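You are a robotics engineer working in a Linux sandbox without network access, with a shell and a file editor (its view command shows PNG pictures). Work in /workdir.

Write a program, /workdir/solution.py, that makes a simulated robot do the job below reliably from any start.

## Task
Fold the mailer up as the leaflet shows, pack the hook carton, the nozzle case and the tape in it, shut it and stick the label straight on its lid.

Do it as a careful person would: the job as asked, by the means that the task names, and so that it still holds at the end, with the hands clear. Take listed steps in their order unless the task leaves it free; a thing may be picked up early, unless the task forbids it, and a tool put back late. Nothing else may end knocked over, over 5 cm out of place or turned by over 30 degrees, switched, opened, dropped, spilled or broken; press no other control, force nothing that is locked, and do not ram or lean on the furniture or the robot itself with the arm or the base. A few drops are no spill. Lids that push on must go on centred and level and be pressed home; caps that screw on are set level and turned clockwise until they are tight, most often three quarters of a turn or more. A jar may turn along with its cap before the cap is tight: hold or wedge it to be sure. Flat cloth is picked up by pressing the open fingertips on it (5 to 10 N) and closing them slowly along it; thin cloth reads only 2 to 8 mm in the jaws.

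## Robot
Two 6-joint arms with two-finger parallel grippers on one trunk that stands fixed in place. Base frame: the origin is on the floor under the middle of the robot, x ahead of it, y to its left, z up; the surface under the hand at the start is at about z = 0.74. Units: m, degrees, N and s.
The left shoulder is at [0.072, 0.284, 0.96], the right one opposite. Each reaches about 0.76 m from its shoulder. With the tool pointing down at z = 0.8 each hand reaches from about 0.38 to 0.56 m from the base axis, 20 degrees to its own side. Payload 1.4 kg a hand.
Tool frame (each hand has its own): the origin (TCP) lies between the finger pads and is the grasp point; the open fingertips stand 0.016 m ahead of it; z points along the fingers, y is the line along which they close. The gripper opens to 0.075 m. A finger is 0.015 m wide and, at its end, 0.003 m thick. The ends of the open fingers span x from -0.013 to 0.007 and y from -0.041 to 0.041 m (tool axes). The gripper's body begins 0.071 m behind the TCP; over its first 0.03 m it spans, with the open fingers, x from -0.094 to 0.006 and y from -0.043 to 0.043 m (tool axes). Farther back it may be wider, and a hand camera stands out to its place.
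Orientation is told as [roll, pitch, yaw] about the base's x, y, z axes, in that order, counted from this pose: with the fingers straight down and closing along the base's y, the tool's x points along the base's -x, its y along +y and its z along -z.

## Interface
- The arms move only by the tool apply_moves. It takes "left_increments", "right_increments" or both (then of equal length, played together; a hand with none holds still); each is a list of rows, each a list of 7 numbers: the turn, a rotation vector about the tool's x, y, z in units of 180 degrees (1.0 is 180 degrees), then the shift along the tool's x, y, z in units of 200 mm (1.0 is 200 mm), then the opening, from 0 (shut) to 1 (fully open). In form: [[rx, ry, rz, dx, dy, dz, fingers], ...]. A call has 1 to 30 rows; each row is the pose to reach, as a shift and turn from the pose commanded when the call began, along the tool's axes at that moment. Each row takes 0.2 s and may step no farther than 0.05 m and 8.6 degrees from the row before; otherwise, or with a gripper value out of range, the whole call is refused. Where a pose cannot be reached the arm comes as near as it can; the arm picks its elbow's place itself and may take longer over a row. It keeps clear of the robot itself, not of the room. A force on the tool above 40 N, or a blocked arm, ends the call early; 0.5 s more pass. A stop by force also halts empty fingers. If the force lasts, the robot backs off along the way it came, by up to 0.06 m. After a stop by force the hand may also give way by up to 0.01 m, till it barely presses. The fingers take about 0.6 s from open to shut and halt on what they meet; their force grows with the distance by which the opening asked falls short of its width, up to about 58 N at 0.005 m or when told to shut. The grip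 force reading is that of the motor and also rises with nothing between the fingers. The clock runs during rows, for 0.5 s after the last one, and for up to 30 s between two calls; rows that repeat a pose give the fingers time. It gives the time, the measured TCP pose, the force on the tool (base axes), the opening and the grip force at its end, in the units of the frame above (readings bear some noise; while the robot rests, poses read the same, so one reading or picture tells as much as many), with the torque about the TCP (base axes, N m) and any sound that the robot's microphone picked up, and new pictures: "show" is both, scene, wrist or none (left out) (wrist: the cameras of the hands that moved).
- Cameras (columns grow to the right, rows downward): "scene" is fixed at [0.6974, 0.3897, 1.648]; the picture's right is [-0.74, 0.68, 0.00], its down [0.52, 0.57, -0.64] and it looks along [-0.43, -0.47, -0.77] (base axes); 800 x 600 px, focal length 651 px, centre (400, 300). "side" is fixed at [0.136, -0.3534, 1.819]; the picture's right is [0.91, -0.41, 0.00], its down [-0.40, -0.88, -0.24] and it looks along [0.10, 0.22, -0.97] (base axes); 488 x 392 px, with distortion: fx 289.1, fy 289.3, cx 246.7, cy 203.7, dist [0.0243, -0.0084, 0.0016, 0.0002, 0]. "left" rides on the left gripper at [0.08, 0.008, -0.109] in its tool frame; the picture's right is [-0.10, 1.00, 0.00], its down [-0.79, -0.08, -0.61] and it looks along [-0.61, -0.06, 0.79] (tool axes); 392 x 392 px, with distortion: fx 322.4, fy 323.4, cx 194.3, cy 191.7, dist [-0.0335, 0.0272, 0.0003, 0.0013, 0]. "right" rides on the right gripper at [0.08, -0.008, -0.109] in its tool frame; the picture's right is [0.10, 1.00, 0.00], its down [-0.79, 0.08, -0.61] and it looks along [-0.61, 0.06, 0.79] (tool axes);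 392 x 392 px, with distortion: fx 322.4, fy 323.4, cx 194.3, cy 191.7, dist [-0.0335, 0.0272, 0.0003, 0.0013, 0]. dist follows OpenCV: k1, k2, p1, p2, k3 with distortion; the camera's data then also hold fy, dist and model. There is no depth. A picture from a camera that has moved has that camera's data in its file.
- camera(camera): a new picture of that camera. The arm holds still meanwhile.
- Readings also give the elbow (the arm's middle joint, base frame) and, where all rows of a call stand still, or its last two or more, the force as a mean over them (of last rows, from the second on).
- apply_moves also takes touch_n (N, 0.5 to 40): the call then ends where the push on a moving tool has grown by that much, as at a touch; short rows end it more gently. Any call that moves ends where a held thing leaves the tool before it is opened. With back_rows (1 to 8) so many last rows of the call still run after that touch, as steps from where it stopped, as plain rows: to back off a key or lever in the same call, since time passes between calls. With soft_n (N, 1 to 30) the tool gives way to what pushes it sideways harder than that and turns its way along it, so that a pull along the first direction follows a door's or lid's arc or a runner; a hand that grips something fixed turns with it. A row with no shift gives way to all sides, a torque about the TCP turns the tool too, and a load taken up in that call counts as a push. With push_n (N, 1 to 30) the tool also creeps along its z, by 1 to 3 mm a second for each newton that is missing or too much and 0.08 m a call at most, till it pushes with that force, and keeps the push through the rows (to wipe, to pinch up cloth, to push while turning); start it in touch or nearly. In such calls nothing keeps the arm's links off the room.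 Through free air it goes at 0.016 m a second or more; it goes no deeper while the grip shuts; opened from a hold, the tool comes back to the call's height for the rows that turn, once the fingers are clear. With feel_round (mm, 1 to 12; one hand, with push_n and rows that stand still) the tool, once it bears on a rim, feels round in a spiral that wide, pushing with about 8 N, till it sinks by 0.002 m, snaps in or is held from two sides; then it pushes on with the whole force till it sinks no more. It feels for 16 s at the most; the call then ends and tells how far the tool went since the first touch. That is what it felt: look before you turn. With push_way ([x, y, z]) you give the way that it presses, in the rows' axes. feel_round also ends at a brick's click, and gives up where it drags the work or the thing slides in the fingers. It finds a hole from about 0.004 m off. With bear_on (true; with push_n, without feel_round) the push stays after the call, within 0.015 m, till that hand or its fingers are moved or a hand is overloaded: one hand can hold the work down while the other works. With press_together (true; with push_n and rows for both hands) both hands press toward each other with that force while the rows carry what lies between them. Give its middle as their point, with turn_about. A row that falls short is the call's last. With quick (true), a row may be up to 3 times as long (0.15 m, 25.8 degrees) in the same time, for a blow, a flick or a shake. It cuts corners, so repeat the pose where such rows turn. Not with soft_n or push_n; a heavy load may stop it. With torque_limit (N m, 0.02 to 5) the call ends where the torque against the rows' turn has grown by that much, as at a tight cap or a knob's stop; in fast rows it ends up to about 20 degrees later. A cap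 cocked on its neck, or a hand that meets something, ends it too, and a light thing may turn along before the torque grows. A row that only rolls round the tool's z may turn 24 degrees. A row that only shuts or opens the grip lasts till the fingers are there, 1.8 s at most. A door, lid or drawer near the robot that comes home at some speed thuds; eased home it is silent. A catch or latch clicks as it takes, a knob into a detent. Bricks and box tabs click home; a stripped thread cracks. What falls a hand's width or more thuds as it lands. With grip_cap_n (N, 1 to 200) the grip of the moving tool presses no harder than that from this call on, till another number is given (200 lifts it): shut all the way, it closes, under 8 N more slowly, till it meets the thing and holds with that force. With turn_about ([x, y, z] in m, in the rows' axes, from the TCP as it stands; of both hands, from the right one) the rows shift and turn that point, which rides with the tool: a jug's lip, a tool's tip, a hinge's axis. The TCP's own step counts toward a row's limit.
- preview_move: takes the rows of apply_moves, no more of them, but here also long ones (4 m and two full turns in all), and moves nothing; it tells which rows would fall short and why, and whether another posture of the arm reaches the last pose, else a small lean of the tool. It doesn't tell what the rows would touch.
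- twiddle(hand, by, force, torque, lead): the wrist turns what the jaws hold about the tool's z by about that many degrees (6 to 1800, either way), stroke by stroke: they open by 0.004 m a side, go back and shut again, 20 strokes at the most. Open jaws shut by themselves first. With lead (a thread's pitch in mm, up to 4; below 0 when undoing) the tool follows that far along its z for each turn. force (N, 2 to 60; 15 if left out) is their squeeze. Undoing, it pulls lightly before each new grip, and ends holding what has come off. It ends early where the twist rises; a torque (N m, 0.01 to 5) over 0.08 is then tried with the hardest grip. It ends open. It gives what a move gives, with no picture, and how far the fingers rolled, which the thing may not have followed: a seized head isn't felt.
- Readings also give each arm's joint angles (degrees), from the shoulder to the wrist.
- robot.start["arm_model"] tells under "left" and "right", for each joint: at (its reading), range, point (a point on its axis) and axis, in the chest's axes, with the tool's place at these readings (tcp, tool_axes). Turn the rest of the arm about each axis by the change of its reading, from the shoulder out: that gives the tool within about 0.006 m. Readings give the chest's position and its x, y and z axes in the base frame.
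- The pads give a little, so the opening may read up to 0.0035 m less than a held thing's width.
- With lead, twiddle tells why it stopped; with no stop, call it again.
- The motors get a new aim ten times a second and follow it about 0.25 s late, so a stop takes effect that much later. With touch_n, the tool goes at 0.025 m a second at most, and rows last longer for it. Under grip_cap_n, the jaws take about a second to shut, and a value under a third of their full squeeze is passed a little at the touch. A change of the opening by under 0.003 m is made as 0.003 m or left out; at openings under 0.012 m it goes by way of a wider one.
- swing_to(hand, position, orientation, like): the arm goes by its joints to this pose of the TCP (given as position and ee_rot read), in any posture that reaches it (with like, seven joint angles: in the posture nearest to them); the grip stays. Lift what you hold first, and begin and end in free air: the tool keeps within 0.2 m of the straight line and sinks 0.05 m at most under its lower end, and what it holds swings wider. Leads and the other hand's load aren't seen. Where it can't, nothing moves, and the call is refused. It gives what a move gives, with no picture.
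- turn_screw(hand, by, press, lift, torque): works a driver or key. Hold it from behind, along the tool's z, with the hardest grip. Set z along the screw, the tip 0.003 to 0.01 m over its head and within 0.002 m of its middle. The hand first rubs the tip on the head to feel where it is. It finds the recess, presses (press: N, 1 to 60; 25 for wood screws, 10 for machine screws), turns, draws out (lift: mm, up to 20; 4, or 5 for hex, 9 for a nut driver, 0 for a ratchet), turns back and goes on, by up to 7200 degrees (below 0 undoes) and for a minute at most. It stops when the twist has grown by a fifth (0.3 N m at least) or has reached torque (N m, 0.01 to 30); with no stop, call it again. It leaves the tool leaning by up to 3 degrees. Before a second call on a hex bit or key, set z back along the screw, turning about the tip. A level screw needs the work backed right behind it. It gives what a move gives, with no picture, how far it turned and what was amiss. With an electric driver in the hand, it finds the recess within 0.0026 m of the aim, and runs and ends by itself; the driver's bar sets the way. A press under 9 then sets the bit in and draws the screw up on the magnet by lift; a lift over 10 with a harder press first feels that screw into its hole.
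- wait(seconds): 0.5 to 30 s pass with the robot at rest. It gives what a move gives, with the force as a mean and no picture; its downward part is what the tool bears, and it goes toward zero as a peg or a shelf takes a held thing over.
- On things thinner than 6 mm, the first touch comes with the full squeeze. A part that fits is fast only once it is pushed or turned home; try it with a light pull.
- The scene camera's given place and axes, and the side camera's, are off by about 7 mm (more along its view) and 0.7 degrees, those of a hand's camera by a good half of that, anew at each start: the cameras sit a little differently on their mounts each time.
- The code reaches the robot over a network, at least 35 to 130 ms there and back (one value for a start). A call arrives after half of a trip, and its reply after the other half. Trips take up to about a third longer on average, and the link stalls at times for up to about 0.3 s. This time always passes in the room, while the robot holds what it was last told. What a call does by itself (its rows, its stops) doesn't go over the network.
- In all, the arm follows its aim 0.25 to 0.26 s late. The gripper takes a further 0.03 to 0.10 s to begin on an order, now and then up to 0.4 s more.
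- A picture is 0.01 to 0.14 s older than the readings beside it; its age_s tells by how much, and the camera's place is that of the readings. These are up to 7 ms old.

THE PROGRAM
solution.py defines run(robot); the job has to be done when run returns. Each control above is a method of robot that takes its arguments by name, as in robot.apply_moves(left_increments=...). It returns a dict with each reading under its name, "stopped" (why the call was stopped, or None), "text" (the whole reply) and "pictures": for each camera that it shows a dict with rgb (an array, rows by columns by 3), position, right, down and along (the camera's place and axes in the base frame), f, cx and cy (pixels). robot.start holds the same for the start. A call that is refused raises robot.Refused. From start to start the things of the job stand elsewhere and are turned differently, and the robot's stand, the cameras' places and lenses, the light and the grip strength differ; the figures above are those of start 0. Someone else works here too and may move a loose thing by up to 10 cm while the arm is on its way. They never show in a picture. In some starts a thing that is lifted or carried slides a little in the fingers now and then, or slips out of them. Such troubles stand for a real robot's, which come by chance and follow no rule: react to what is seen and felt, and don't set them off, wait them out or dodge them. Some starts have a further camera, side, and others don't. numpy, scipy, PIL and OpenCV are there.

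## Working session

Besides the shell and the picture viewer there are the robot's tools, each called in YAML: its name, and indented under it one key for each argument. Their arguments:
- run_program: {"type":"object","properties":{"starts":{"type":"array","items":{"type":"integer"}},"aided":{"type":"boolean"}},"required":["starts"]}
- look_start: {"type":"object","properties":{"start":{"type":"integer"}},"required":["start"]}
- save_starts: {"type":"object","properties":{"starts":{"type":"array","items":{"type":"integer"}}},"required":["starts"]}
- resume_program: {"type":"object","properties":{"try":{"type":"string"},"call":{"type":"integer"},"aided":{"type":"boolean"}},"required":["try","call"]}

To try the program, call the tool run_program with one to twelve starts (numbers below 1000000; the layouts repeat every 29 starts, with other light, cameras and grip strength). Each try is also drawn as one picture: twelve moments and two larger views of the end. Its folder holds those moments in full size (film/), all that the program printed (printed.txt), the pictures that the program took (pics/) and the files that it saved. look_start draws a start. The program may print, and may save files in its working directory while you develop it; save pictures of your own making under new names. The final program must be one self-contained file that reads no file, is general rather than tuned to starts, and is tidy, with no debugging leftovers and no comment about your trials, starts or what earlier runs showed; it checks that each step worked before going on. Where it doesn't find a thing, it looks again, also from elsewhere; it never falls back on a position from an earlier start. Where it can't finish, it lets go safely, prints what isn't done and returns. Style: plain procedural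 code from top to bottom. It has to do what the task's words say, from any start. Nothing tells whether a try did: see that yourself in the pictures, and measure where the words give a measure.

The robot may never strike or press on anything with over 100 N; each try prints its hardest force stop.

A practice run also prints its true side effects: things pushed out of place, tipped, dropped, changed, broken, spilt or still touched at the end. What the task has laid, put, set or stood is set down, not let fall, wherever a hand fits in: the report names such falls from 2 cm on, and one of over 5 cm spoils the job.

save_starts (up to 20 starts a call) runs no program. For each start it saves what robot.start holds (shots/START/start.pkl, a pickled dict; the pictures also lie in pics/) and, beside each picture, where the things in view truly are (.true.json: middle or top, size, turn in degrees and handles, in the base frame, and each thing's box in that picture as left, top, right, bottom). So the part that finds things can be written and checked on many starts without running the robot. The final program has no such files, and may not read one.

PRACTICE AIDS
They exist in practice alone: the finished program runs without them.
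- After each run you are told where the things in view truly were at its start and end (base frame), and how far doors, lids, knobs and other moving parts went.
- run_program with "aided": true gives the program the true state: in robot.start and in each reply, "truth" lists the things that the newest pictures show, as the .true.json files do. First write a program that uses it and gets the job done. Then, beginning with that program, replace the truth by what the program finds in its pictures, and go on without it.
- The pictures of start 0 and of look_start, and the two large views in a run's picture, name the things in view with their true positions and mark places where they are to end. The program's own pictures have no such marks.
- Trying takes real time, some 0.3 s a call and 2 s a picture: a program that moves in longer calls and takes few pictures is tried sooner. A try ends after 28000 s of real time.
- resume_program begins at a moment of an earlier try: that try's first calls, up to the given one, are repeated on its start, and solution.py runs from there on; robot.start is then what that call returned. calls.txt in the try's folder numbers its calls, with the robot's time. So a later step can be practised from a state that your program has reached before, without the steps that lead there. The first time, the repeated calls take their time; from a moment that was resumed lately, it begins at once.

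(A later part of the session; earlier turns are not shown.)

resume_program:
  try: "146_start145"
  call: 686
  aided: true

```text
start 145: the program ran to its end; ended at 915 s after 38 calls; force stops 0; side effects: none; picture: runs/149_start145/film.png
truly, at the start (base frame, m): mailer middle [0.306, -0.111, 0.741], turned -69.0 degrees; hook carton middle [0.336, -0.546, 0.752], turned 154.0 degrees; mailer inside top [0.31, -0.11, 0.743], turned -69.0 degrees; nozzle case middle [0.375, -0.477, 0.752], turned 144.0 degrees; tape middle [0.415, -0.407, 0.752], turned -30.0 degrees; label middle [0.34, 0.285, 0.815], turned -98.0 degrees; mailer left outer wall middle [0.26, 0.006, 0.741], turned to -0.0 degrees (shut 90.0, open 0.0); mailer left wall top middle [0.247, 0.04, 0.741], turned to 0.0 degrees (shut 90.0, open 0.0); mailer left back ear middle [0.344, 0.026, 0.741], turned to 0.0 degrees (shut 90.0, open 0.0); mailer left front ear middle [0.185, -0.036, 0.741], turned to -0.0 degrees (shut 90.0, open 0.0); mailer left inner wall middle [0.234, 0.073, 0.741], turned to 0.0 degrees (shut 90.0, open 0.0); mailer right front ear middle [0.268, -0.248, 0.741], turned to -0.0 degrees (shut 90.0, open 0.0); mailer back wall middle [0.387, -0.08, 0.741], turned to -0.0 degrees (shut 90.0, open 0.0); mailer right inner wall middle [0.377, -0.295, 0.741], turned to 0.0 degrees (shut 90.0, open 0.0); mailer front wall middle [0.226, -0.142, 0.741], turned to 0.0 degrees (shut 90.0, open 0.0); mailer right wall top middle [0.365, -0.262, 0.741], turned to 0.0 degrees (shut 90.0, open 0.0)
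truly, at the end (base frame, m): mailer middle [0.475, -0.102, 0.741], turned -107.0 degrees; hook carton middle [0.487, -0.05, 0.751], turned 162.0 degrees; nozzle case middle [0.468, -0.094, 0.751], turned 159.0 degrees; tape middle [0.452, -0.151, 0.751], turned -29.0 degrees; label middle [0.34, 0.285, 0.815], turned -98.0 degrees; mailer right lid wing middle [0.447, -0.18, 0.819], turned to 88.3 degrees (shut 90.0, open 0.0); mailer right wall top middle [0.449, -0.188, 0.807], turned to 82.1 degrees (shut 90.0, open 0.0); mailer right outer wall middle [0.448, -0.191, 0.774], turned to 89.6 degrees (shut 90.0, open 0.0); mailer right inner wall middle [0.45, -0.185, 0.775], turned to 97.2 degrees (shut 90.0, open 0.0); mailer tuck flap middle [0.421, -0.085, 0.857], turned to 62.4 degrees (shut 90.0, open 0.0); mailer lid middle [0.486, -0.105, 0.838], turned to 51.9 degrees (shut 90.0, open 0.0); mailer front wall middle [0.424, -0.086, 0.774], turned to 90.9 degrees (shut 90.0, open 0.0); mailer back wall middle [0.526, -0.118, 0.774], turned to 91.2 degrees (shut 90.0, open 0.0); label feeder middle [0.377, 0.28, 0.777], turned -98.0 degrees; mailer left lid wing middle [0.496, -0.022, 0.819], turned to 88.3 degrees (shut 90.0, open 0.0); order tray middle [0.375, -0.477, 0.746], turned 150.0 degrees
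truly, parts that move: mailer left outer wall turns from 90 (shut) to 0 (open) degrees: -0 at the start, -0 to -0 on the way, -0 at the end; mailer left wall top turns from 90 (shut) to 0 (open) degrees: 0 at the start, 0 to 82.4 on the way, 82.4 at the end; mailer left back ear turns from 90 (shut) to 0 (open) degrees: 0 at the start, 0 to 0 on the way, 0 at the end; mailer left front ear turns from 90 (shut) to 0 (open) degrees: -0 at the start, -0 to -0 on the way, -0 at the end; mailer left inner wall turns from 90 (shut) to 0 (open) degrees: 0 at the start, 0 to 96.9 on the way, 96.9 at the end; mailer right front ear turns from 90 (shut) to 0 (open) degrees: -0 at the start, -0 to -0 on the way, -0 at the end; mailer back wall turns from 90 (shut) to 0 (open) degrees: -0 at the start, -0 to 91.2 on the way, 91.2 at the end; mailer right inner wall turns from 90 (shut) to 0 (open) degrees: 0 at the start, 0 to 97.2 on the way, 97.2 at the end
```

```bash
cd /workdir && cat runs/149_start145/out.txt | cut -c1-200 | sed 's/[BFLR][A-Z]*W[T]*=[0-9.]* //g'
```

```text
now l tip [-288.1  414.   213.9] lag [-1.5  1.1 -0.1] rot [ 0.3 -0.  -0.1] F [-0.1 -0.7 -1.3] op 74.9 
now r tip [ -80.1 -162.3  138.8] lag [ 0.  0. -0.] rot [0. 0. 0.] F [ 1.3 -0.2 -0.2] op 74.6 
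run:7 c620 t885 (459 -93 -15) moved -1 -0 -0 err [-1.4  0.7  0.2] tilt 0.6 sh 0.96 flap=76/77
before L=28.5 TF=76.9
first L=30.0 TF=91.1
     r tip [ -9.4   0.6 150.4] lag [-1.1  0.6  3.2] rot [0.5 0.1 0. ] F [1.  3.1 0.5] op 54.7 
5 102 L=42.7 TF=95.5
     r tip [-21.1   1.  127.6] lag [-0.7  1.   3.6] rot [0.6 0.3 0.2] F [-1.1 -1.3  2.9] op 47.7 
8 115 L=48.4 TF=96.1
     r tip [-18.1   1.2 118.7] lag [-0.2  1.2  5.2] rot [0.6 0.2 0. ] F [-0.2  0.1  2.5] op 40.6 
14 118 L=53.8 TF=97.5
     r tip [-22.4   0.8 110.4] lag [0.2 0.8 4. ] rot [ 0.5  0.2 -0.2] F [-0.4  0.3  2.8] op 40.6 
27 118 L=64.6 TF=94.8
     r tip [-22.9   1.8  92.6] lag [2.7 1.8 6.4] rot [ 0.7 -0.5 -0.3] F [-1.1 -0.8  4.5] op 40.6 
40 118 L=64.7 TF=94.8
     r tip [-23.    1.8  92.3] lag [2.6 1.8 6.1] rot [ 0.7 -0.5 -0.3] F [-1.3 -1.7  2.3] op 40.6 
52 118 L=64.7 TF=94.8
     r tip [-23.    1.8  92.3] lag [2.6 1.8 6.1] rot [ 0.7 -0.5 -0.3] F [-1.2 -1.5  3.1] op 40.6 
63 118 L=65.2 TF=94.2
     r tip [-24.3   1.9  93. ] lag [2.7 1.9 4.1] rot [ 0.6 -0.6 -0. ] F [0.6 1.8 0.4] op 37.8 
72 L=72.0 TF=77.6
     r tip [-42.1   2.5  92. ] lag [5.8 2.5 5.2] rot [ 0.7 -1.9  0.1] F [-0.9 -2.7  1.8] op 45.1 
home L=86.1 TF=52.4
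     r tip [-45.6   1.6  70.2] lag [7.3 1.6 8.7] rot [ 0.2 -1.9 -0.3] F [-2.7 -3.3 10. ] op 44.8 
run:11 c652 t914 (471 -98 -17) moved 13 -1 -1 err [-0.7  1.7 -0. ] tilt 0.2 sh 0.88 lid=52/52 flap=88/62
```

```bash
cd /workdir && cp /tmp/h_lid_keep.py src/h_lid.py && rm -rf src_149 && cp -r src src_149 && ./mk.sh dev/e4.py
```

```text
(no output)
```

run_program:
  starts: [152,153,1010,1029,1086,1078,1020,145]
  aided: true

```text
start 152: the program ran to its end; ended at 285 s after 276 calls; force stops 0; side effects: order box back is still touched; picture: runs/150_start152/film.png
truly, at the start (base frame, m): mailer middle [0.407, -0.069, 0.741], turned -59.0 degrees; hook carton middle [0.518, -0.391, 0.752], turned 102.0 degrees; mailer inside top [0.411, -0.067, 0.743], turned -59.0 degrees; nozzle case middle [0.597, -0.38, 0.752], turned 92.0 degrees; tape middle [0.676, -0.368, 0.752], turned -82.0 degrees; label middle [0.419, 0.359, 0.815], turned -86.0 degrees; mailer left wall top middle [0.323, 0.069, 0.741], turned to 0.0 degrees (shut 90.0, open 0.0); mailer left front ear middle [0.275, -0.016, 0.741], turned to -0.0 degrees (shut 90.0, open 0.0); mailer left inner wall middle [0.304, 0.099, 0.741], turned to 0.0 degrees (shut 90.0, open 0.0); mailer left outer wall middle [0.342, 0.039, 0.741], turned to -0.0 degrees (shut 90.0, open 0.0); mailer left back ear middle [0.421, 0.073, 0.741], turned to 0.0 degrees (shut 90.0, open 0.0); mailer front wall middle [0.334, -0.114, 0.741], turned to 0.0 degrees (shut 90.0, open 0.0); mailer back wall middle [0.481, -0.024, 0.741], turned to -0.0 degrees (shut 90.0, open 0.0); mailer left lid wing middle [0.498, 0.111, 0.741], turned to 0.0 degrees (shut 90.0, open 0.0); mailer lid middle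 [0.554, 0.02, 0.741], turned to -0.0 degrees (shut 90.0, open 0.0); mailer right front ear middle [0.394, -0.21, 0.741], turned to -0.0 degrees (shut 90.0, open 0.0)
truly, at the end (base frame, m): mailer middle [0.403, -0.046, 0.742], turned -75.0 degrees; hook carton middle [0.518, -0.391, 0.752], turned 102.0 degrees; mailer inside top [0.407, -0.044, 0.743], turned -75.0 degrees; tape middle [0.676, -0.368, 0.752], turned -82.0 degrees; label middle [0.419, 0.359, 0.815], turned -86.0 degrees; mailer left back ear middle [0.457, 0.086, 0.742], turned to 0.0 degrees (shut 90.0, open 0.0); mailer right back ear middle [0.514, -0.133, 0.748], turned to 16.0 degrees (shut 90.0, open 0.0); mailer back wall middle [0.487, -0.024, 0.741], turned to -0.0 degrees (shut 90.0, open 0.0); mailer right wall top middle [0.444, -0.202, 0.742], turned to 0.0 degrees (shut 90.0, open 0.0); mailer right inner wall middle [0.453, -0.236, 0.742], turned to -0.0 degrees (shut 90.0, open 0.0); mailer right outer wall middle [0.435, -0.167, 0.742], turned to -0.0 degrees (shut 90.0, open 0.0); mailer left outer wall middle [0.371, 0.076, 0.742], turned to 0.0 degrees (shut 90.0, open 0.0); mailer left lid wing middle [0.542, 0.1, 0.742], turned to 0.0 degrees (shut 90.0, open 0.0); mailer lid middle [0.569, -0.002, 0.741], turned to 0.0 degrees (shut 90.0, open 0.0); mailer right lid wing middle [0.596, -0.105, 0.742], turned to 0.0 degrees (shut 90.0, open 0.0); mailer left wall top middle [0.362, 0.111, 0.742], turned to 0.1 degrees (shut 90.0, open 0.0)
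truly, parts that move: mailer left wall top turns from 90 (shut) to 0 (open) degrees: 0 at the start, 0 to 0.1 on the way, 0.1 at the end; mailer left front ear turns from 90 (shut) to 0 (open) degrees: -0 at the start, -0 to -0 on the way, 0 at the end; mailer left inner wall turns from 90 (shut) to 0 (open) degrees: 0 at the start, 0 to 0 on the way, -0 at the end; mailer left outer wall turns from 90 (shut) to 0 (open) degrees: -0 at the start, -0 to -0 on the way, 0 at the end; mailer left back ear turns from 90 (shut) to 0 (open) degrees: 0 at the start, 0 to 0 on the way, 0 at the end; mailer front wall turns from 90 (shut) to 0 (open) degrees: 0 at the start, 0 to 0 on the way, -0 at the end; mailer back wall turns from 90 (shut) to 0 (open) degrees: -0 at the start, -0 to -0 on the way, -0 at the end; mailer left lid wing turns from 90 (shut) to 0 (open) degrees: 0 at the start, 0 to 0 on the way, 0 at the end
FAILED too many stops

start 153: the program ran to its end; ended at 891 s after 667 calls; force stops 0; side effects: none; picture: runs/150_start153/film.png
truly, at the start (base frame, m): mailer middle [0.373, -0.129, 0.741], turned -108.0 degrees; hook carton middle [0.55, -0.492, 0.752], turned -124.0 degrees; mailer inside top [0.377, -0.13, 0.743], turned -108.0 degrees; nozzle case middle [0.487, -0.443, 0.752], turned -134.0 degrees; tape middle [0.424, -0.394, 0.752], turned 52.0 degrees; label middle [0.407, 0.303, 0.815], turned -76.0 degrees; mailer left front ear middle [0.326, 0.005, 0.741], turned to -0.0 degrees (shut 90.0, open 0.0); mailer front wall middle [0.291, -0.103, 0.741], turned to 0.0 degrees (shut 90.0, open 0.0); mailer left outer wall middle [0.411, -0.009, 0.741], turned to -0.0 degrees (shut 90.0, open 0.0); mailer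 left wall top middle [0.422, 0.025, 0.741], turned to 0.0 degrees (shut 90.0, open 0.0); mailer left inner wall middle [0.432, 0.059, 0.741], turned to 0.0 degrees (shut 90.0, open 0.0); mailer right front ear middle [0.257, -0.212, 0.741], turned to -0.0 degrees (shut 90.0, open 0.0); mailer left back ear middle [0.488, -0.046, 0.741], turned to 0.0 degrees (shut 90.0, open 0.0); mailer back wall middle [0.455, -0.155, 0.741], turned to -0.0 degrees (shut 90.0, open 0.0); mailer right outer wall middle [0.335, -0.249, 0.741], turned to -0.0 degrees (shut 90.0, open 0.0); mailer right wall top middle [0.324, -0.283, 0.741], turned to 0.0 degrees (shut 90.0, open 0.0)
truly, at the end (base frame, m): label middle [0.416, -0.106, 0.806], turned -107.0 degrees; label feeder middle [0.444, 0.312, 0.777], turned -76.0 degrees; mailer right wall top middle [0.394, -0.173, 0.807], turned to 81.3 degrees (shut 90.0, open 0.0); mailer right outer wall middle [0.393, -0.177, 0.774], turned to 89.6 degrees (shut 90.0, open 0.0); mailer right inner wall middle [0.395, -0.17, 0.776], turned to 98.0 degrees (shut 90.0, open 0.0); mailer right lid wing middle [0.398, -0.166, 0.78], turned to 89.1 degrees (shut 90.0, open 0.0); order tray middle [0.487, -0.443, 0.746], turned -128.0 degrees; mailer lid middle [0.421, -0.087, 0.804], turned to 91.5 degrees (shut 90.0, open 0.0); mailer front wall middle [0.369, -0.071, 0.774], turned to 89.3 degrees (shut 90.0, open 0.0); mailer back wall middle [0.472, -0.103, 0.774], turned to 91.1 degrees (shut 90.0, open 0.0); mailer left wall top middle [0.447, -0.001, 0.807], turned to 81.1 degrees (shut 90.0, open 0.0)
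truly, parts that move: mailer left front ear turns from 90 (shut) to 0 (open) degrees: -0 at the start, -0 to 141.5 on the way, 89.5 at the end; mailer front wall turns from 90 (shut) to 0 (open) degrees: 0 at the start, -0.1 to 113.9 on the way, 89.3 at the end; mailer left outer wall turns from 90 (shut) to 0 (open) degrees: -0 at the start, -0 to 92.3 on the way, 89.6 at the end; mailer left wall top turns from 90 (shut) to 0 (open) degrees: 0 at the start, 0 to 99.2 on the way, 81.1 at the end; mailer left inner wall turns from 90 (shut) to 0 (open) degrees: 0 at the start, 0 to 105.7 on the way, 98.2 at the end; mailer right front ear turns from 90 (shut) to 0 (open) degrees: -0 at the start, -0 to 141.1 on the way, 89.5 at the end; mailer left back ear turns from 90 (shut) to 0 (open) degrees: 0 at the start, -1.2 to 135.3 on the way, 89.5 at the end; mailer back wall turns from 90 (shut) to 0 (open) degrees: -0 at the start, -0 to 139.5 on the way, 91.1 at the end
1 208; 2 322; 3 404; 4 475; 5 582; 6 630; 7 667;

start 1010: the program ran to its end; ended at 928 s after 713 calls; force stops 0; side effects: none; picture: runs/150_start1010/film.png
truly, at the start (base frame, m): mailer middle [0.354, -0.053, 0.741], turned -110.0 degrees; hook carton middle [0.34, -0.386, 0.752], turned 97.0 degrees; mailer inside top [0.358, -0.055, 0.743], turned -110.0 degrees; nozzle case middle [0.42, -0.382, 0.752], turned 87.0 degrees; tape middle [0.5, -0.378, 0.752], turned -87.0 degrees; label middle [0.428, 0.386, 0.815], turned -114.0 degrees; mailer front wall middle [0.273, -0.024, 0.741], turned to 0.0 degrees (shut 90.0, open 0.0); mailer right inner wall middle [0.288, -0.239, 0.741], turned to 0.0 degrees (shut 90.0, open 0.0); mailer left front ear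 middle [0.312, 0.082, 0.741], turned to -0.0 degrees (shut 90.0, open 0.0); mailer right wall top middle [0.299, -0.206, 0.741], turned to 0.0 degrees (shut 90.0, open 0.0); mailer right outer wall middle [0.311, -0.172, 0.741], turned to -0.0 degrees (shut 90.0, open 0.0); mailer right back ear middle [0.396, -0.189, 0.741], turned to 0.0 degrees (shut 90.0, open 0.0); order tray middle [0.42, -0.382, 0.746], turned 93.0 degrees; mailer left outer wall middle [0.396, 0.065, 0.741], turned to -0.0 degrees (shut 90.0, open 0.0); mailer right front ear middle [0.235, -0.132, 0.741], turned to -0.0 degrees (shut 90.0, open 0.0); mailer left wall top middle [0.409, 0.099, 0.741], turned to 0.0 degrees (shut 90.0, open 0.0)
truly, at the end (base frame, m): label middle [0.415, -0.059, 0.806], turned -105.0 degrees; order tray middle [0.42, -0.382, 0.746], turned 93.0 degrees; label feeder middle [0.463, 0.371, 0.777], turned -114.0 degrees; mailer right wall top middle [0.395, -0.132, 0.807], turned to 82.6 degrees (shut 90.0, open 0.0); mailer right outer wall middle [0.394, -0.135, 0.774], turned to 89.6 degrees (shut 90.0, open 0.0); mailer right inner wall middle [0.396, -0.128, 0.775], turned to 96.7 degrees (shut 90.0, open 0.0); mailer right lid wing middle [0.399, -0.125, 0.78], turned to 89.1 degrees (shut 90.0, open 0.0); mailer lid middle [0.419, -0.045, 0.804], turned to 91.4 degrees (shut 90.0, open 0.0); mailer front wall middle [0.366, -0.031, 0.774], turned to 89.3 degrees (shut 90.0, open 0.0); mailer left wall top middle [0.442, 0.042, 0.807], turned to 81.6 degrees (shut 90.0, open 0.0); mailer back wall middle [0.47, -0.059, 0.774], turned to 91.1 degrees (shut 90.0, open 0.0); mailer left outer wall middle [0.443, 0.045, 0.774], turned to 89.6 degrees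 (shut 90.0, open 0.0)
truly, parts that move: mailer front wall turns from 90 (shut) to 0 (open) degrees: 0 at the start, -0.3 to 114.1 on the way, 89.3 at the end; mailer right inner wall turns from 90 (shut) to 0 (open) degrees: 0 at the start, -0.1 to 107.7 on the way, 96.7 at the end; mailer left front ear turns from 90 (shut) to 0 (open) degrees: -0 at the start, -0 to 140.6 on the way, 89.5 at the end; mailer right wall top turns from 90 (shut) to 0 (open) degrees: 0 at the start, 0 to 98.9 on the way, 82.6 at the end; mailer right outer wall turns from 90 (shut) to 0 (open) degrees: -0 at the start, -0 to 90.5 on the way, 89.6 at the end; mailer right back ear turns from 90 (shut) to 0 (open) degrees: 0 at the start, -12.9 to 135.3 on the way, 89.5 at the end; mailer left outer wall turns from 90 (shut) to 0 (open) degrees: -0 at the start, -0 to 91.9 on the way, 89.6 at the end; mailer right front ear turns from 90 (shut) to 0 (open) degrees: -0 at the start, -0 to 141.7 on the way, 89.5 at the end
1 255; 2 368; 3 449; 4 518; 5 625; 6 673; 7 713;

start 1029: the program ran to its end; ended at 916 s after 708 calls; force stops 1, the hardest at 40 N; side effects: none; picture: runs/150_start1029/film.png
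truly, at the start (base frame, m): mailer middle [0.421, 0.048, 0.741], turned -89.0 degrees; hook carton middle [0.571, -0.367, 0.752], turned -148.0 degrees; mailer inside top [0.425, 0.048, 0.743], turned -89.0 degrees; nozzle case middle [0.534, -0.296, 0.752], turned -158.0 degrees; tape middle [0.496, -0.226, 0.752], turned 28.0 degrees; label middle [0.444, 0.428, 0.815], turned -87.0 degrees; mailer front wall middle [0.335, 0.047, 0.741], turned to 0.0 degrees (shut 90.0, open 0.0); mailer left front ear middle [0.335, 0.161, 0.741], turned to -0.0 degrees (shut 90.0, open 0.0); mailer left outer wall middle [0.42, 0.174, 0.741], turned to -0.0 degrees (shut 90.0, open 0.0); mailer left wall top middle [0.419, 0.21, 0.741], turned to 0.0 degrees (shut 90.0, open 0.0); mailer right front ear middle [0.338, -0.067, 0.741], turned to -0.0 degrees (shut 90.0, open 0.0); mailer left inner wall middle [0.419, 0.245, 0.741], turned to 0.0 degrees (shut 90.0, open 0.0); mailer back wall middle [0.508, 0.049, 0.741], turned to -0.0 degrees (shut 90.0, open 0.0); mailer right outer wall middle [0.423, -0.078, 0.741], turned to -0.0 degrees (shut 90.0, open 0.0); mailer left back ear middle [0.505, 0.163, 0.741], turned to 0.0 degrees (shut 90.0, open 0.0); mailer right wall top middle [0.423, -0.114, 0.741], turned to 0.0 degrees (shut 90.0, open 0.0)
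truly, at the end (base frame, m): label middle [0.416, -0.046, 0.806], turned -109.0 degrees; label feeder middle [0.482, 0.431, 0.777], turned -87.0 degrees; mailer right wall top middle [0.392, -0.112, 0.807], turned to 84.4 degrees (shut 90.0, open 0.0); order tray middle [0.534, -0.296, 0.746], turned -152.0 degrees; mailer right outer wall middle [0.391, -0.115, 0.774], turned to 89.6 degrees (shut 90.0, open 0.0); mailer right inner wall middle [0.393, -0.108, 0.775], turned to 95.0 degrees (shut 90.0, open 0.0); mailer left wall top middle [0.451, 0.059, 0.807], turned to 82.3 degrees (shut 90.0, open 0.0); mailer left outer wall middle [0.452, 0.062, 0.774], turned to 89.6 degrees (shut 90.0, open 0.0); mailer lid middle [0.422, -0.026, 0.804], turned to 91.4 degrees (shut 90.0, open 0.0); mailer front wall middle [0.37, -0.008, 0.774], turned to 89.3 degrees (shut 90.0, open 0.0)
truly, parts that move: mailer front wall turns from 90 (shut) to 0 (open) degrees: 0 at the start, 0 to 113.4 on the way, 89.3 at the end; mailer left front ear turns from 90 (shut) to 0 (open) degrees: -0 at the start, -0 to 142.5 on the way, 89.5 at the end; mailer left outer wall turns from 90 (shut) to 0 (open) degrees: -0 at the start, -0 to 92.6 on the way, 89.6 at the end; mailer left wall top turns from 90 (shut) to 0 (open) degrees: 0 at the start, 0 to 99 on the way, 82.3 at the end; mailer right front ear turns from 90 (shut) to 0 (open) degrees: -0 at the start, -0.2 to 139.1 on the way, 89.5 at the end; mailer left inner wall turns from 90 (shut) to 0 (open) degrees: 0 at the start, 0 to 108.9 on the way, 97 at the end; mailer back wall turns from 90 (shut) to 0 (open) degrees: -0 at the start, -0 to 138.6 on the way, 91.1 at the end; mailer right outer wall turns from 90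 (shut) to 0 (open) degrees: -0 at the start, -0.4 to 91.3 on the way, 89.6 at the end
1 250; 2 363; 3 446; 4 515; 5 622; 6 669; 7 708;

start 1086: the program ran to its end; ended at 964 s after 721 calls; force stops 0; side effects: none; picture: runs/150_start1086/film.png
truly, at the start (base frame, m): mailer middle [0.357, -0.136, 0.741], turned -105.0 degrees; hook carton middle [0.55, -0.423, 0.752], turned -78.0 degrees; mailer inside top [0.361, -0.137, 0.743], turned -105.0 degrees; nozzle case middle [0.47, -0.435, 0.752], turned -88.0 degrees; tape middle [0.391, -0.446, 0.752], turned 98.0 degrees; label middle [0.415, 0.241, 0.815], turned -89.0 degrees; mailer left front ear middle [0.304, -0.004, 0.741], turned to -0.0 degrees (shut 90.0, open 0.0); mailer right inner wall middle [0.307, -0.327, 0.741], turned to 0.0 degrees (shut 90.0, open 0.0); mailer front wall middle [0.274, -0.114, 0.741], turned to 0.0 degrees (shut 90.0, open 0.0); mailer right wall top middle [0.316, -0.293, 0.741], turned to 0.0 degrees (shut 90.0, open 0.0); mailer left outer wall middle [0.39, -0.014, 0.741], turned to -0.0 degrees (shut 90.0, open 0.0); mailer left wall top middle [0.399, 0.02, 0.741], turned to 0.0 degrees (shut 90.0, open 0.0); mailer right outer wall middle [0.325, -0.258, 0.741], turned to -0.0 degrees (shut 90.0, open 0.0); mailer left inner wall middle [0.408, 0.054, 0.741], turned to 0.0 degrees (shut 90.0, open 0.0); mailer right front ear middle [0.246, -0.224, 0.741], turned to -0.0 degrees (shut 90.0, open 0.0); mailer right back ear middle [0.41, -0.268, 0.741], turned to 0.0 degrees (shut 90.0, open 0.0)
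truly, at the end (base frame, m): label middle [0.426, -0.095, 0.806], turned -107.0 degrees; label feeder middle [0.453, 0.242, 0.777], turned -88.0 degrees; mailer right wall top middle [0.404, -0.165, 0.807], turned to 82.5 degrees (shut 90.0, open 0.0); order tray middle [0.47, -0.435, 0.746], turned -82.0 degrees; mailer right outer wall middle [0.403, -0.168, 0.774], turned to 89.6 degrees (shut 90.0, open 0.0); mailer right inner wall middle [0.405, -0.161, 0.775], turned to 96.8 degrees (shut 90.0, open 0.0); mailer right lid wing middle [0.408, -0.157, 0.78], turned to 89.1 degrees (shut 90.0, open 0.0); mailer lid middle [0.431, -0.078, 0.804], turned to 91.5 degrees (shut 90.0, open 0.0); mailer front wall middle [0.379, -0.062, 0.774], turned to 89.3 degrees (shut 90.0, open 0.0); mailer back wall middle [0.482, -0.094, 0.774], turned to 91.1 degrees (shut 90.0, open 0.0); mailer left wall top middle [0.458, 0.008, 0.807], turned to 80.1 degrees (shut 90.0, open 0.0); mailer left outer wall middle [0.459, 0.011, 0.774], turned to 89.7 degrees (shut 90.0, open 0.0)
truly, parts that move: mailer left front ear turns from 90 (shut) to 0 (open) degrees: -0 at the start, -0 to 140.5 on the way, 89.5 at the end; mailer right inner wall turns from 90 (shut) to 0 (open) degrees: 0 at the start, -0.1 to 110.9 on the way, 96.8 at the end; mailer front wall turns from 90 (shut) to 0 (open) degrees: 0 at the start, -0.1 to 112.3 on the way, 89.3 at the end; mailer right wall top turns from 90 (shut) to 0 (open) degrees: 0 at the start, 0 to 98.8 on the way, 82.5 at the end; mailer left outer wall turns from 90 (shut) to 0 (open) degrees: -0 at the start, -0 to 92.1 on the way, 89.7 at the end; mailer left wall top turns from 90 (shut) to 0 (open) degrees: 0 at the start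, 0 to 98.8 on the way, 80.1 at the end; mailer right outer wall turns from 90 (shut) to 0 (open) degrees: -0 at the start, -0 to 91.2 on the way, 89.6 at the end; mailer left inner wall turns from 90 (shut) to 0 (open) degrees: 0 at the start, 0 to 110.8 on the way, 99.2 at the end
1 254; 2 369; 3 455; 4 524; 5 631; 6 680; 7 721;

start 1078: the program ran to its end; ended at 905 s after 681 calls; force stops 0; side effects: none; picture: runs/150_start1078/film.png
truly, at the start (base frame, m): mailer middle [0.355, 0.024, 0.741], turned -77.0 degrees; hook carton middle [0.449, -0.279, 0.752], turned -16.0 degrees; mailer inside top [0.359, 0.025, 0.743], turned -77.0 degrees; nozzle case middle [0.422, -0.354, 0.752], turned -26.0 degrees; tape middle [0.394, -0.429, 0.752], turned 160.0 degrees; label middle [0.369, 0.402, 0.815], turned -99.0 degrees; label feeder middle [0.406, 0.396, 0.777], turned -99.0 degrees; mailer right inner wall middle [0.4, -0.167, 0.741], turned to 0.0 degrees (shut 90.0, open 0.0); mailer right wall top middle [0.392, -0.133, 0.741], turned to 0.0 degrees (shut 90.0, open 0.0); mailer right front ear middle [0.298, -0.106, 0.741], turned to -0.0 degrees (shut 90.0, open 0.0); mailer right outer wall middle [0.384, -0.098, 0.741], turned to -0.0 degrees (shut 90.0, open 0.0); order tray middle [0.422, -0.354, 0.746], turned -20.0 degrees; mailer right back ear middle [0.464, -0.067, 0.741], turned to 0.0 degrees (shut 90.0, open 0.0); mailer left inner wall middle [0.31, 0.216, 0.741], turned to 0.0 degrees (shut 90.0, open 0.0); mailer front wall middle [0.271, 0.005, 0.741], turned to 0.0 degrees (shut 90.0, open 0.0); mailer left wall top middle [0.318, 0.182, 0.741], turned to 0.0 degrees (shut 90.0, open 0.0)
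truly, at the end (base frame, m): label middle [0.416, -0.041, 0.806], turned -107.0 degrees; label feeder middle [0.407, 0.396, 0.777], turned -100.0 degrees; order tray middle [0.422, -0.354, 0.746], turned -20.0 degrees; mailer right wall top middle [0.395, -0.112, 0.807], turned to 82.7 degrees (shut 90.0, open 0.0); mailer right outer wall middle [0.394, -0.116, 0.774], turned to 89.6 degrees (shut 90.0, open 0.0); mailer right lid wing middle [0.399, -0.105, 0.78], turned to 89.1 degrees (shut 90.0, open 0.0); mailer left wall top middle [0.448, 0.06, 0.807], turned to 80.9 degrees (shut 90.0, open 0.0); mailer left outer wall middle [0.449, 0.063, 0.774], turned to 89.6 degrees (shut 90.0, open 0.0); mailer left inner wall middle [0.447, 0.056, 0.776], turned to 98.4 degrees (shut 90.0, open 0.0); mailer lid middle [0.422, -0.026, 0.804], turned to 91.4 degrees (shut 90.0, open 0.0); mailer front wall middle [0.369, -0.01, 0.774], turned to 89.3 degrees (shut 90.0, open 0.0); mailer back wall middle [0.472, -0.042, 0.774], turned to 91.1 degrees (shut 90.0, open 0.0)
truly, parts that move: mailer right inner wall turns from 90 (shut) to 0 (open) degrees: 0 at the start, -0.1 to 109.8 on the way, 96.7 at the end; mailer right wall top turns from 90 (shut) to 0 (open) degrees: 0 at the start, -0.1 to 96.4 on the way, 82.7 at the end; mailer right front ear turns from 90 (shut) to 0 (open) degrees: -0 at the start, -0 to 139.4 on the way, 89.5 at the end; mailer right outer wall turns from 90 (shut) to 0 (open) degrees: -0 at the start, -0 to 90.9 on the way, 89.6 at the end; mailer right back ear turns from 90 (shut) to 0 (open) degrees: 0 at the start, -14.5 to 135.2 on the way, 89.5 at the end; mailer left inner wall turns from 90 (shut) to 0 (open) degrees: 0 at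 the start, 0 to 111.5 on the way, 98.4 at the end; mailer front wall turns from 90 (shut) to 0 (open) degrees: 0 at the start, -0.3 to 113.7 on the way, 89.3 at the end; mailer left wall top turns from 90 (shut) to 0 (open) degrees: 0 at the start, 0 to 98.9 on the way, 80.9 at the end
1 213; 2 328; 3 415; 4 484; 5 591; 6 640; 7 681;

start 1020: the program ran to its end; ended at 929 s after 683 calls; force stops 0; side effects: none; picture: runs/150_start1020/film.png
truly, at the start (base frame, m): mailer middle [0.355, 0.024, 0.741], turned -77.0 degrees; hook carton middle [0.449, -0.279, 0.752], turned -16.0 degrees; mailer inside top [0.359, 0.025, 0.743], turned -77.0 degrees; nozzle case middle [0.422, -0.354, 0.752], turned -26.0 degrees; tape middle [0.394, -0.429, 0.752], turned 160.0 degrees; label middle [0.369, 0.402, 0.815], turned -99.0 degrees; mailer left outer wall middle [0.326, 0.147, 0.741], turned to -0.0 degrees (shut 90.0, open 0.0); mailer left front ear middle [0.246, 0.116, 0.741], turned to -0.0 degrees (shut 90.0, open 0.0); mailer right inner wall middle [0.4, -0.167, 0.741], turned to 0.0 degrees (shut 90.0, open 0.0); mailer left wall top middle [0.318, 0.182, 0.741], turned to 0.0 degrees (shut 90.0, open 0.0); mailer front wall middle [0.271, 0.005, 0.741], turned to 0.0 degrees (shut 90.0, open 0.0); mailer right wall top middle [0.392, -0.133, 0.741], turned to 0.0 degrees (shut 90.0, open 0.0); mailer right front ear middle [0.298, -0.106, 0.741], turned to -0.0 degrees (shut 90.0, open 0.0); mailer left back ear middle [0.412, 0.155, 0.741], turned to 0.0 degrees (shut 90.0, open 0.0); mailer right outer wall middle [0.384, -0.098, 0.741], turned to -0.0 degrees (shut 90.0, open 0.0); mailer back wall middle [0.439, 0.044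, 0.741], turned to -0.0 degrees (shut 90.0, open 0.0)
truly, at the end (base frame, m): label middle [0.412, -0.039, 0.806], turned -106.0 degrees; label feeder middle [0.408, 0.397, 0.777], turned -100.0 degrees; order tray middle [0.422, -0.354, 0.746], turned -20.0 degrees; mailer right wall top middle [0.39, -0.11, 0.806], turned to 92.3 degrees (shut 90.0, open 0.0); mailer right outer wall middle [0.389, -0.114, 0.774], turned to 89.6 degrees (shut 90.0, open 0.0); mailer right inner wall middle [0.391, -0.107, 0.774], turned to 87.1 degrees (shut 90.0, open 0.0); mailer left wall top middle [0.441, 0.062, 0.807], turned to 81.6 degrees (shut 90.0, open 0.0); mailer left outer wall middle [0.442, 0.066, 0.774], turned to 89.6 degrees (shut 90.0, open 0.0); mailer left lid wing middle [0.44, 0.055, 0.78], turned to 89.1 degrees (shut 90.0, open 0.0); mailer lid middle [0.416, -0.024, 0.804], turned to 91.5 degrees (shut 90.0, open 0.0); mailer front wall middle [0.363, -0.008, 0.774], turned to 89.3 degrees (shut 90.0, open 0.0); mailer back wall middle [0.467, -0.039, 0.774], turned to 91.1 degrees (shut 90.0, open 0.0)
truly, parts that move: mailer left outer wall turns from 90 (shut) to 0 (open) degrees: -0 at the start, -0 to 90.9 on the way, 89.6 at the end; mailer left front ear turns from 90 (shut) to 0 (open) degrees: -0 at the start, -0 to 139.7 on the way, 89.5 at the end; mailer right inner wall turns from 90 (shut) to 0 (open) degrees: 0 at the start, -0.1 to 109.3 on the way, 87.1 at the end; mailer left wall top turns from 90 (shut) to 0 (open) degrees: 0 at the start, 0 to 99.1 on the way, 81.6 at the end; mailer front wall turns from 90 (shut) to 0 (open) degrees: 0 at the start, -0.3 to 112.9 on the way, 89.3 at the end; mailer right wall top turns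 from 90 (shut) to 0 (open) degrees: 0 at the start, 0 to 99.1 on the way, 92.3 at the end; mailer right front ear turns from 90 (shut) to 0 (open) degrees: -0 at the start, -0 to 136.9 on the way, 89.5 at the end; mailer left back ear turns from 90 (shut) to 0 (open) degrees: 0 at the start, 0 to 133.4 on the way, 89.5 at the end
1 215; 2 329; 3 415; 4 484; 5 591; 6 642; 7 683;

start 145: the program ran to its end; ended at 911 s after 690 calls; force stops 3, the hardest at 43 N; side effects: none; picture: runs/150_start145/film.png
truly, at the start (base frame, m): mailer middle [0.306, -0.111, 0.741], turned -69.0 degrees; hook carton middle [0.336, -0.546, 0.752], turned 154.0 degrees; mailer inside top [0.31, -0.11, 0.743], turned -69.0 degrees; nozzle case middle [0.375, -0.477, 0.752], turned 144.0 degrees; tape middle [0.415, -0.407, 0.752], turned -30.0 degrees; label middle [0.34, 0.285, 0.815], turned -98.0 degrees; mailer left outer wall middle [0.26, 0.006, 0.741], turned to -0.0 degrees (shut 90.0, open 0.0); mailer left wall top middle [0.247, 0.04, 0.741], turned to 0.0 degrees (shut 90.0, open 0.0); mailer left back ear middle [0.344, 0.026, 0.741], turned to 0.0 degrees (shut 90.0, open 0.0); mailer left front ear middle [0.185, -0.036, 0.741], turned to -0.0 degrees (shut 90.0, open 0.0); mailer left inner wall middle [0.234, 0.073, 0.741], turned to 0.0 degrees (shut 90.0, open 0.0); mailer right front ear middle [0.268, -0.248, 0.741], turned to -0.0 degrees (shut 90.0, open 0.0); mailer back wall middle [0.387, -0.08, 0.741], turned to -0.0 degrees (shut 90.0, open 0.0); mailer right inner wall middle [0.377, -0.295, 0.741], turned to 0.0 degrees (shut 90.0, open 0.0); mailer front wall middle [0.226, -0.142, 0.741], turned to 0.0 degrees (shut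 90.0, open 0.0); mailer right wall top middle [0.365, -0.262, 0.741], turned to 0.0 degrees (shut 90.0, open 0.0)
truly, at the end (base frame, m): label middle [0.403, -0.095, 0.806], turned -108.0 degrees; label feeder middle [0.378, 0.28, 0.777], turned -98.0 degrees; order tray middle [0.375, -0.477, 0.746], turned 150.0 degrees; mailer right wall top middle [0.382, -0.165, 0.807], turned to 83.6 degrees (shut 90.0, open 0.0); mailer right outer wall middle [0.381, -0.168, 0.774], turned to 89.6 degrees (shut 90.0, open 0.0); mailer right inner wall middle [0.384, -0.162, 0.775], turned to 95.8 degrees (shut 90.0, open 0.0); mailer right lid wing middle [0.386, -0.158, 0.78], turned to 89.1 degrees (shut 90.0, open 0.0); mailer lid middle [0.41, -0.079, 0.804], turned to 91.5 degrees (shut 90.0, open 0.0); mailer front wall middle [0.358, -0.063, 0.774], turned to 89.3 degrees (shut 90.0, open 0.0); mailer back wall middle [0.461, -0.095, 0.774], turned to 91.1 degrees (shut 90.0, open 0.0); mailer left wall top middle [0.437, 0.007, 0.807], turned to 81.2 degrees (shut 90.0, open 0.0); mailer left outer wall middle [0.438, 0.01, 0.774], turned to 89.6 degrees (shut 90.0, open 0.0)
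truly, parts that move: mailer left outer wall turns from 90 (shut) to 0 (open) degrees: -0 at the start, -0 to 92.3 on the way, 89.6 at the end; mailer left wall top turns from 90 (shut) to 0 (open) degrees: 0 at the start, 0 to 99 on the way, 81.2 at the end; mailer left back ear turns from 90 (shut) to 0 (open) degrees: 0 at the start, -1.1 to 138.7 on the way, 89.5 at the end; mailer left front ear turns from 90 (shut) to 0 (open) degrees: -0 at the start, -0 to 141.9 on the way, 89.5 at the end; mailer left inner wall turns from 90 (shut) to 0 (open) degrees: 0 at the start, 0 to 108.6 on the way, 98.1 at the end; mailer right front ear turns from 90 (shut) to 0 (open) degrees: -0 at the start, -0 to 140.5 on the way, 89.5 at the end; mailer back wall turns from 90 (shut) to 0 (open) degrees: -0 at the start, -0 to 139.6 on the way, 91.1 at the end; mailer right inner wall turns from 90 (shut) to 0 (open) degrees: 0 at the start, -0.1 to 109.3 on the way, 95.8 at the end
1 221; 2 333; 3 417; 4 497; 5 605; 6 652; 7 690;
```

```bash
cd /workdir; cut -c1-260 runs/150_start152/out.txt | head -120; cat src/e_walls.py
```

```text
blank 1.47 [380. -95.  30.]
search hook carton 0.00
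search hook carton 0.81
search nozzle case 0.00
search nozzle case 0.73
search tape 0.20
search tape 0.67
search label 0.84
dragged l tip [ 51.  119.9   4. ] lag [-17.5  10.4   2.2] rot [2.  3.7 1. ] F [-5.1  3.4 10.2] op 0.0 
dragged r tip [ -53.3 -116.5   -3.3] lag [34.8  3.7  9. ] rot [-0.1 -8.   0.9] F [ 2.  -1.8 11.7] op 0.0 
blank 1.51 [390. -65.  22.]
dragged l tip [ 25.6 115.    4.3] lag [ 5.5 -0.8  4.7] rot [ 0.1 -1.3  0.2] F [ 1.2 -0.4 11. ] op 0.0 
dragged r tip [ -53.2 -113.7   -3.4] lag [30.4  2.1  9.3] rot [-0.4 -6.8  0.7] F [ 2.  -2.6 14.2] op 0.0 
blank 1.54 [390. -70.  22.]
dragged l tip [ 26.6 115.4   4.3] lag [ 9.9 -8.7  7.5] rot [-1.7 -2.1 -0.1] F [-1.9  1.  11.3] op 0.0 
dragged r tip [ -54.9 -115.7   -3.1] lag [28.8  3.4  7.5] rot [-0.2 -6.2  0.8] F [ 0.2 -0.1 13.1] op 0.0 
blank 1.54 [385. -70.  18.]
dragged l tip [ 27.3 115.1   4.4] lag [ 12.8 -12.    7.4] rot [-2.2 -2.5 -0.3] F [ 0.7 -1.2 11.9] op 0.0 
dragged r tip [ -39.2 -111.6   -0.7] lag [32.6 10.6 10.4] rot [ 1.9 -7.1  1.3] F [ 1.8  2.1 11.9] op 0.0 
blank 1.57 [375. -70.  14.]
blank 1.47 [375. -70.  14.]
sightings [8, 6]
search hook carton 0.00
search hook carton 0.88
search nozzle case 0.00
search nozzle case 0.79
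search tape 0.20
search tape 0.67
search label 0.82
gauge [2.2 0.5 0. ] pose [404.8 -44.9  14.8]
CK 0 call 207 t 223.3 wall 390
take_ear:5 c212 t226 (405 -45 15) moved 0 -1 -0 err [ 0.3 -0.6  0.1] tilt 0.7 sh 0.94 
take_ear:7 c223 t236 (405 -45 15) moved -0 1 -0 err [-0.3  0.3 -0. ] tilt 0.6 sh 0.85 
lift: floor 0.3 held 13.9
ROOM right [-11]
STOP out of reach
SHORT out of reach ["right hand out of reach, approached as far as the arm can: row 3 (row 3: the arm can't take that pose from this posture; short by 0.007 m and 4.0 degrees)"]
ROOM right [-11]
STOP out of reach
SHORT out of reach ['right hand out of reach, approached as far as the arm can: row 1 (row 1: joint 4 at its end (1 is at the shoulder); short by 0.009 m and 5.0 degrees)']
ROOM right [-11]
STOP out of reach
SHORT out of reach ['right hand out of reach, approached as far as the arm can: row 2 (row 2: joint 4 at its end (1 is at the shoulder); short by 0.006 m and 2.0 degrees)']
ROOM right [-6]
ROOM right [-4]
ROOM right [-3]
ROOM right [-2]
ROOM right [-2]
ROOM right [-1]
ROOM right [-1]
ROOM right [0]
ROOM right [0]
ROOM right [1]
ROOM right [1]
ROOM right [1]
ROOM right [1]
ROOM right [2]
ear floor -33.3
ROOM right [-11]
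STOP out of reach
SHORT out of reach ["right hand out of reach, approached as far as the arm can: row 1 (row 1: the arm can't take that pose from this posture; short by 0.006 m and 3.0 degrees)"]
ROOM right [-11, -11]
STOP out of reach
SHORT out of reach ["right hand out of reach, approached as far as the arm can: row 1 (row 1: the arm can't take that pose from this posture; short by 0.009 m and 5.0 degrees)"]
ROOM right [-11, -11, -11]
STOP out of reach
SHORT out of reach ["right hand out of reach, approached as far as the arm can: row 1 (row 1: the arm can't take that pose from this posture; short by 0.012 m and 4.0 degrees)"]
take_ear:23 c258 t268 (405 -45 15) moved 0 0 -0 err [-0.   0.4 -0. ] tilt 0.5 sh 0.88 RBE=17
ROOM right [-11]
STOP out of reach
SHORT out of reach ['right hand out of reach, approached as far as the arm can: row 7 (row 7: joint 4 at its end (1 is at the shoulder); short by 0.008 m and 3.0 degrees)']
ROOM right [-11]
STOP out of reach
SHORT out of reach ['right hand out of reach, approached as far as the arm can: row 1 (row 1: joint 4 at its end (1 is at the shoulder); short by 0.015 m and 6.0 degrees)']
ROOM right [-11]
STOP out of reach
SHORT out of reach ['right hand out of reach, approached as far as the arm can: row 2 (row 2: joint 4 at its end (1 is at the shoulder); short by 0.006 m and 2.0 degrees)']
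ROOM right [1]
ROOM right [2]
ROOM right [2]
ear floor -39.9
ROOM right [-11]
STOP out of reach
SHORT out of reach ['right hand out of reach, approached as far as the arm can: row 1 (row 1: joint 4 at its end (1 is at the shoulder); short by 0.006 m and 3.0 degrees)']
FAILED too many stops


# ---------------------------------------------------------------- front and back wall

def ear_grip(wall, angle, bend, slant, opening=0.0, back=0.0):
    """Stop that pinches the ear of the front or back wall, the hand slanting toward the wall's upper edge."""
    s = 1 if wall == "back" else -1
    uv = np.array([92 * s, 113]) + back * turn(Z, -s * slant)[:2, 1]
    return grip("left %s ear" % wall, {wall: angle, "left %s ear" % wall: bend}, uv, s * slant, opening)


def carry(hand, way, **options):
    """Go through (mailer's pose, stop) pairs, taking the mailer along."""
    waypoints = []
    for pose, stop in way:
        S.pose = np.array(pose, float)
        waypoints.append(at(hand, *stop))
    move({hand: waypoints}, **options)


def pinches_card(hand):
    return 0.0008 < S.last[hand + "_opening"] < 0.014


def take_ear(wall, slant):
    """Pry the right ear of a flat wall off the table and pinch it."""
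    u, ear = 78 if wall == "back" else -78, "right %s ear" % wall
    pin = stance(-90, 5 if wall == "back" else 15, 20)
    point, axes, _ = ear_grip(wall, 0, 45, slant)
    locate("left")
    hold("left", u, 55, pin)
    locate("right")
    for _ in range(3):
        if S.folds[ear] < 14:
            lift_edge("right", u, 139.5, 49.5)
        trace("right", [(point + [0, 55, 35], axes, 34)])
        low = feel_table("right", (point + [0, 52, 0], axes, 34)) + 5
        higher = max(low, polar(S.folds[ear], 49.5)[1] - point[2])
        print("ear floor %.1f" % (low - 5))  #dev
        trace("right", [(point + [0, 52, higher + 2], axes, 34)])
        if trace("right", [(point + [0, 26, higher], axes, 34), (point + [0, 0, max(low, 3)], axes, 34)], step=0.013):
            trace("right", [(point + [0, 0, max(low - 3, 0)], axes, 0)], rest=3)
            rep("ear", "right")  #dev
            if pinches_card("right"):
                trace("left", [((u, 55, 70), pin)])
                return park("left")
        trace("right", [(point + [0, 12, low + 3], axes, 34), (point + [0, 52, low + 8], axes, 34), (point + [0, 55, 45], axes, 34)])
        locate("right", worked={ear: 22})
    raise Failed("the %s wall's ear is not caught" % wall)


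def raise_back_wall(y):
    """Carry the blank by the ear to where the hand has room, take a new grip and fold the wall well over."""
    trace("right", [ear_grip("back", angle, 50, 0) for angle in (0, 15, 30, 42, 54)], step=0.015)
    carry("right", [((0.35, y, -15), ear_grip("back", 54, 50, 0))], step=0.015)
    pause(2)
    trace("right", [ear_grip("back", 40, 45, 0), ear_grip("back", 26, 34, 0)], step=0.015)
    trace("right", [ear_grip("back", 26, 34, 0, 20)], rest=2)
    locate("left", worked={"back": 23, "right back ear": 28})
    park("left")
    trace("right", [ear_grip("back", 24, 40, 40, 20)])
    trace("right", [ear_grip("back", 24, 40, 40)], rest=3)
    rep("ear", "right")  #dev
    way = [((x, y, yaw), ear_grip("back", angle, bend, 40)) for angle, bend, x, yaw in [
        (40, 48, 0.35, -12), (60, 40, 0.36, -8), (80, 20, 0.38, -4), (100, 0, 0.39, 0), (120, -8, 0.39, 0),
        (135, -12, 0.39, 0), (143, -13, 0.39, 0)]]
    carry("right", way, step=0.015)
    pause(3)
    carry("right", way[:2:-1] + [((max(0.43, S.edge + 0.105), y, 13 + 50 * y), ear_grip("back", 86, 10, 40))], step=0.015)
    trace("right", [ear_grip("back", 86, 10, 40, 25)], rest=3)
    trace("right", [ear_grip("back", 86, 10, 40, 25, 55)])
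    trace("right", [((-5, 195, 115), stance(-20, 12, 18), 55)])
    locate("right", worked={"back": 77, "right back ear": 3, "right wing": -10})
    if S.folds["back"] < 60:
        raise Failed("the back wall does not stand")


def raise_front_wall(y):
    """Fold the front wall over by its ear, stand it upright and hand it to the left hand."""
    way = [((x, y, yaw + 50 * y), ear_grip("front", angle, bend, 45)) for angle, bend, x, yaw in [
        (30, 45, 0.43, 14), (60, 30, 0.41, 14), (80, 15, 0.39, 14), (100, 3, 0.37, 14), (120, -6, 0.35, 18)]]
    carry("right", way, step=0.015)
    pause(5)
    carry("right", [way[-2], ((S.home, y, 0), ear_grip("front", 92, 15, 45))], step=0.015)
    locate("left", worked={"front": 90, "right front ear": 10, "back": 72})
    if S.folds["front"] < 55:
        raise Failed("the front wall does not stand")
    take_front_wall("left")
    let_go("right", 25, 55)
    trace("right", [((-60, 190, 130), stance(0, 3, 25), 25)])


def raise_walls():
    take_ear("back", 0)
    y = free_y("walls", [(0.35, -15), (0.43, 14), (0.35, 18)], -0.11, 0.09)
    raise_back_wall(y)
    take_ear("front", 45)
    raise_front_wall(y)
```

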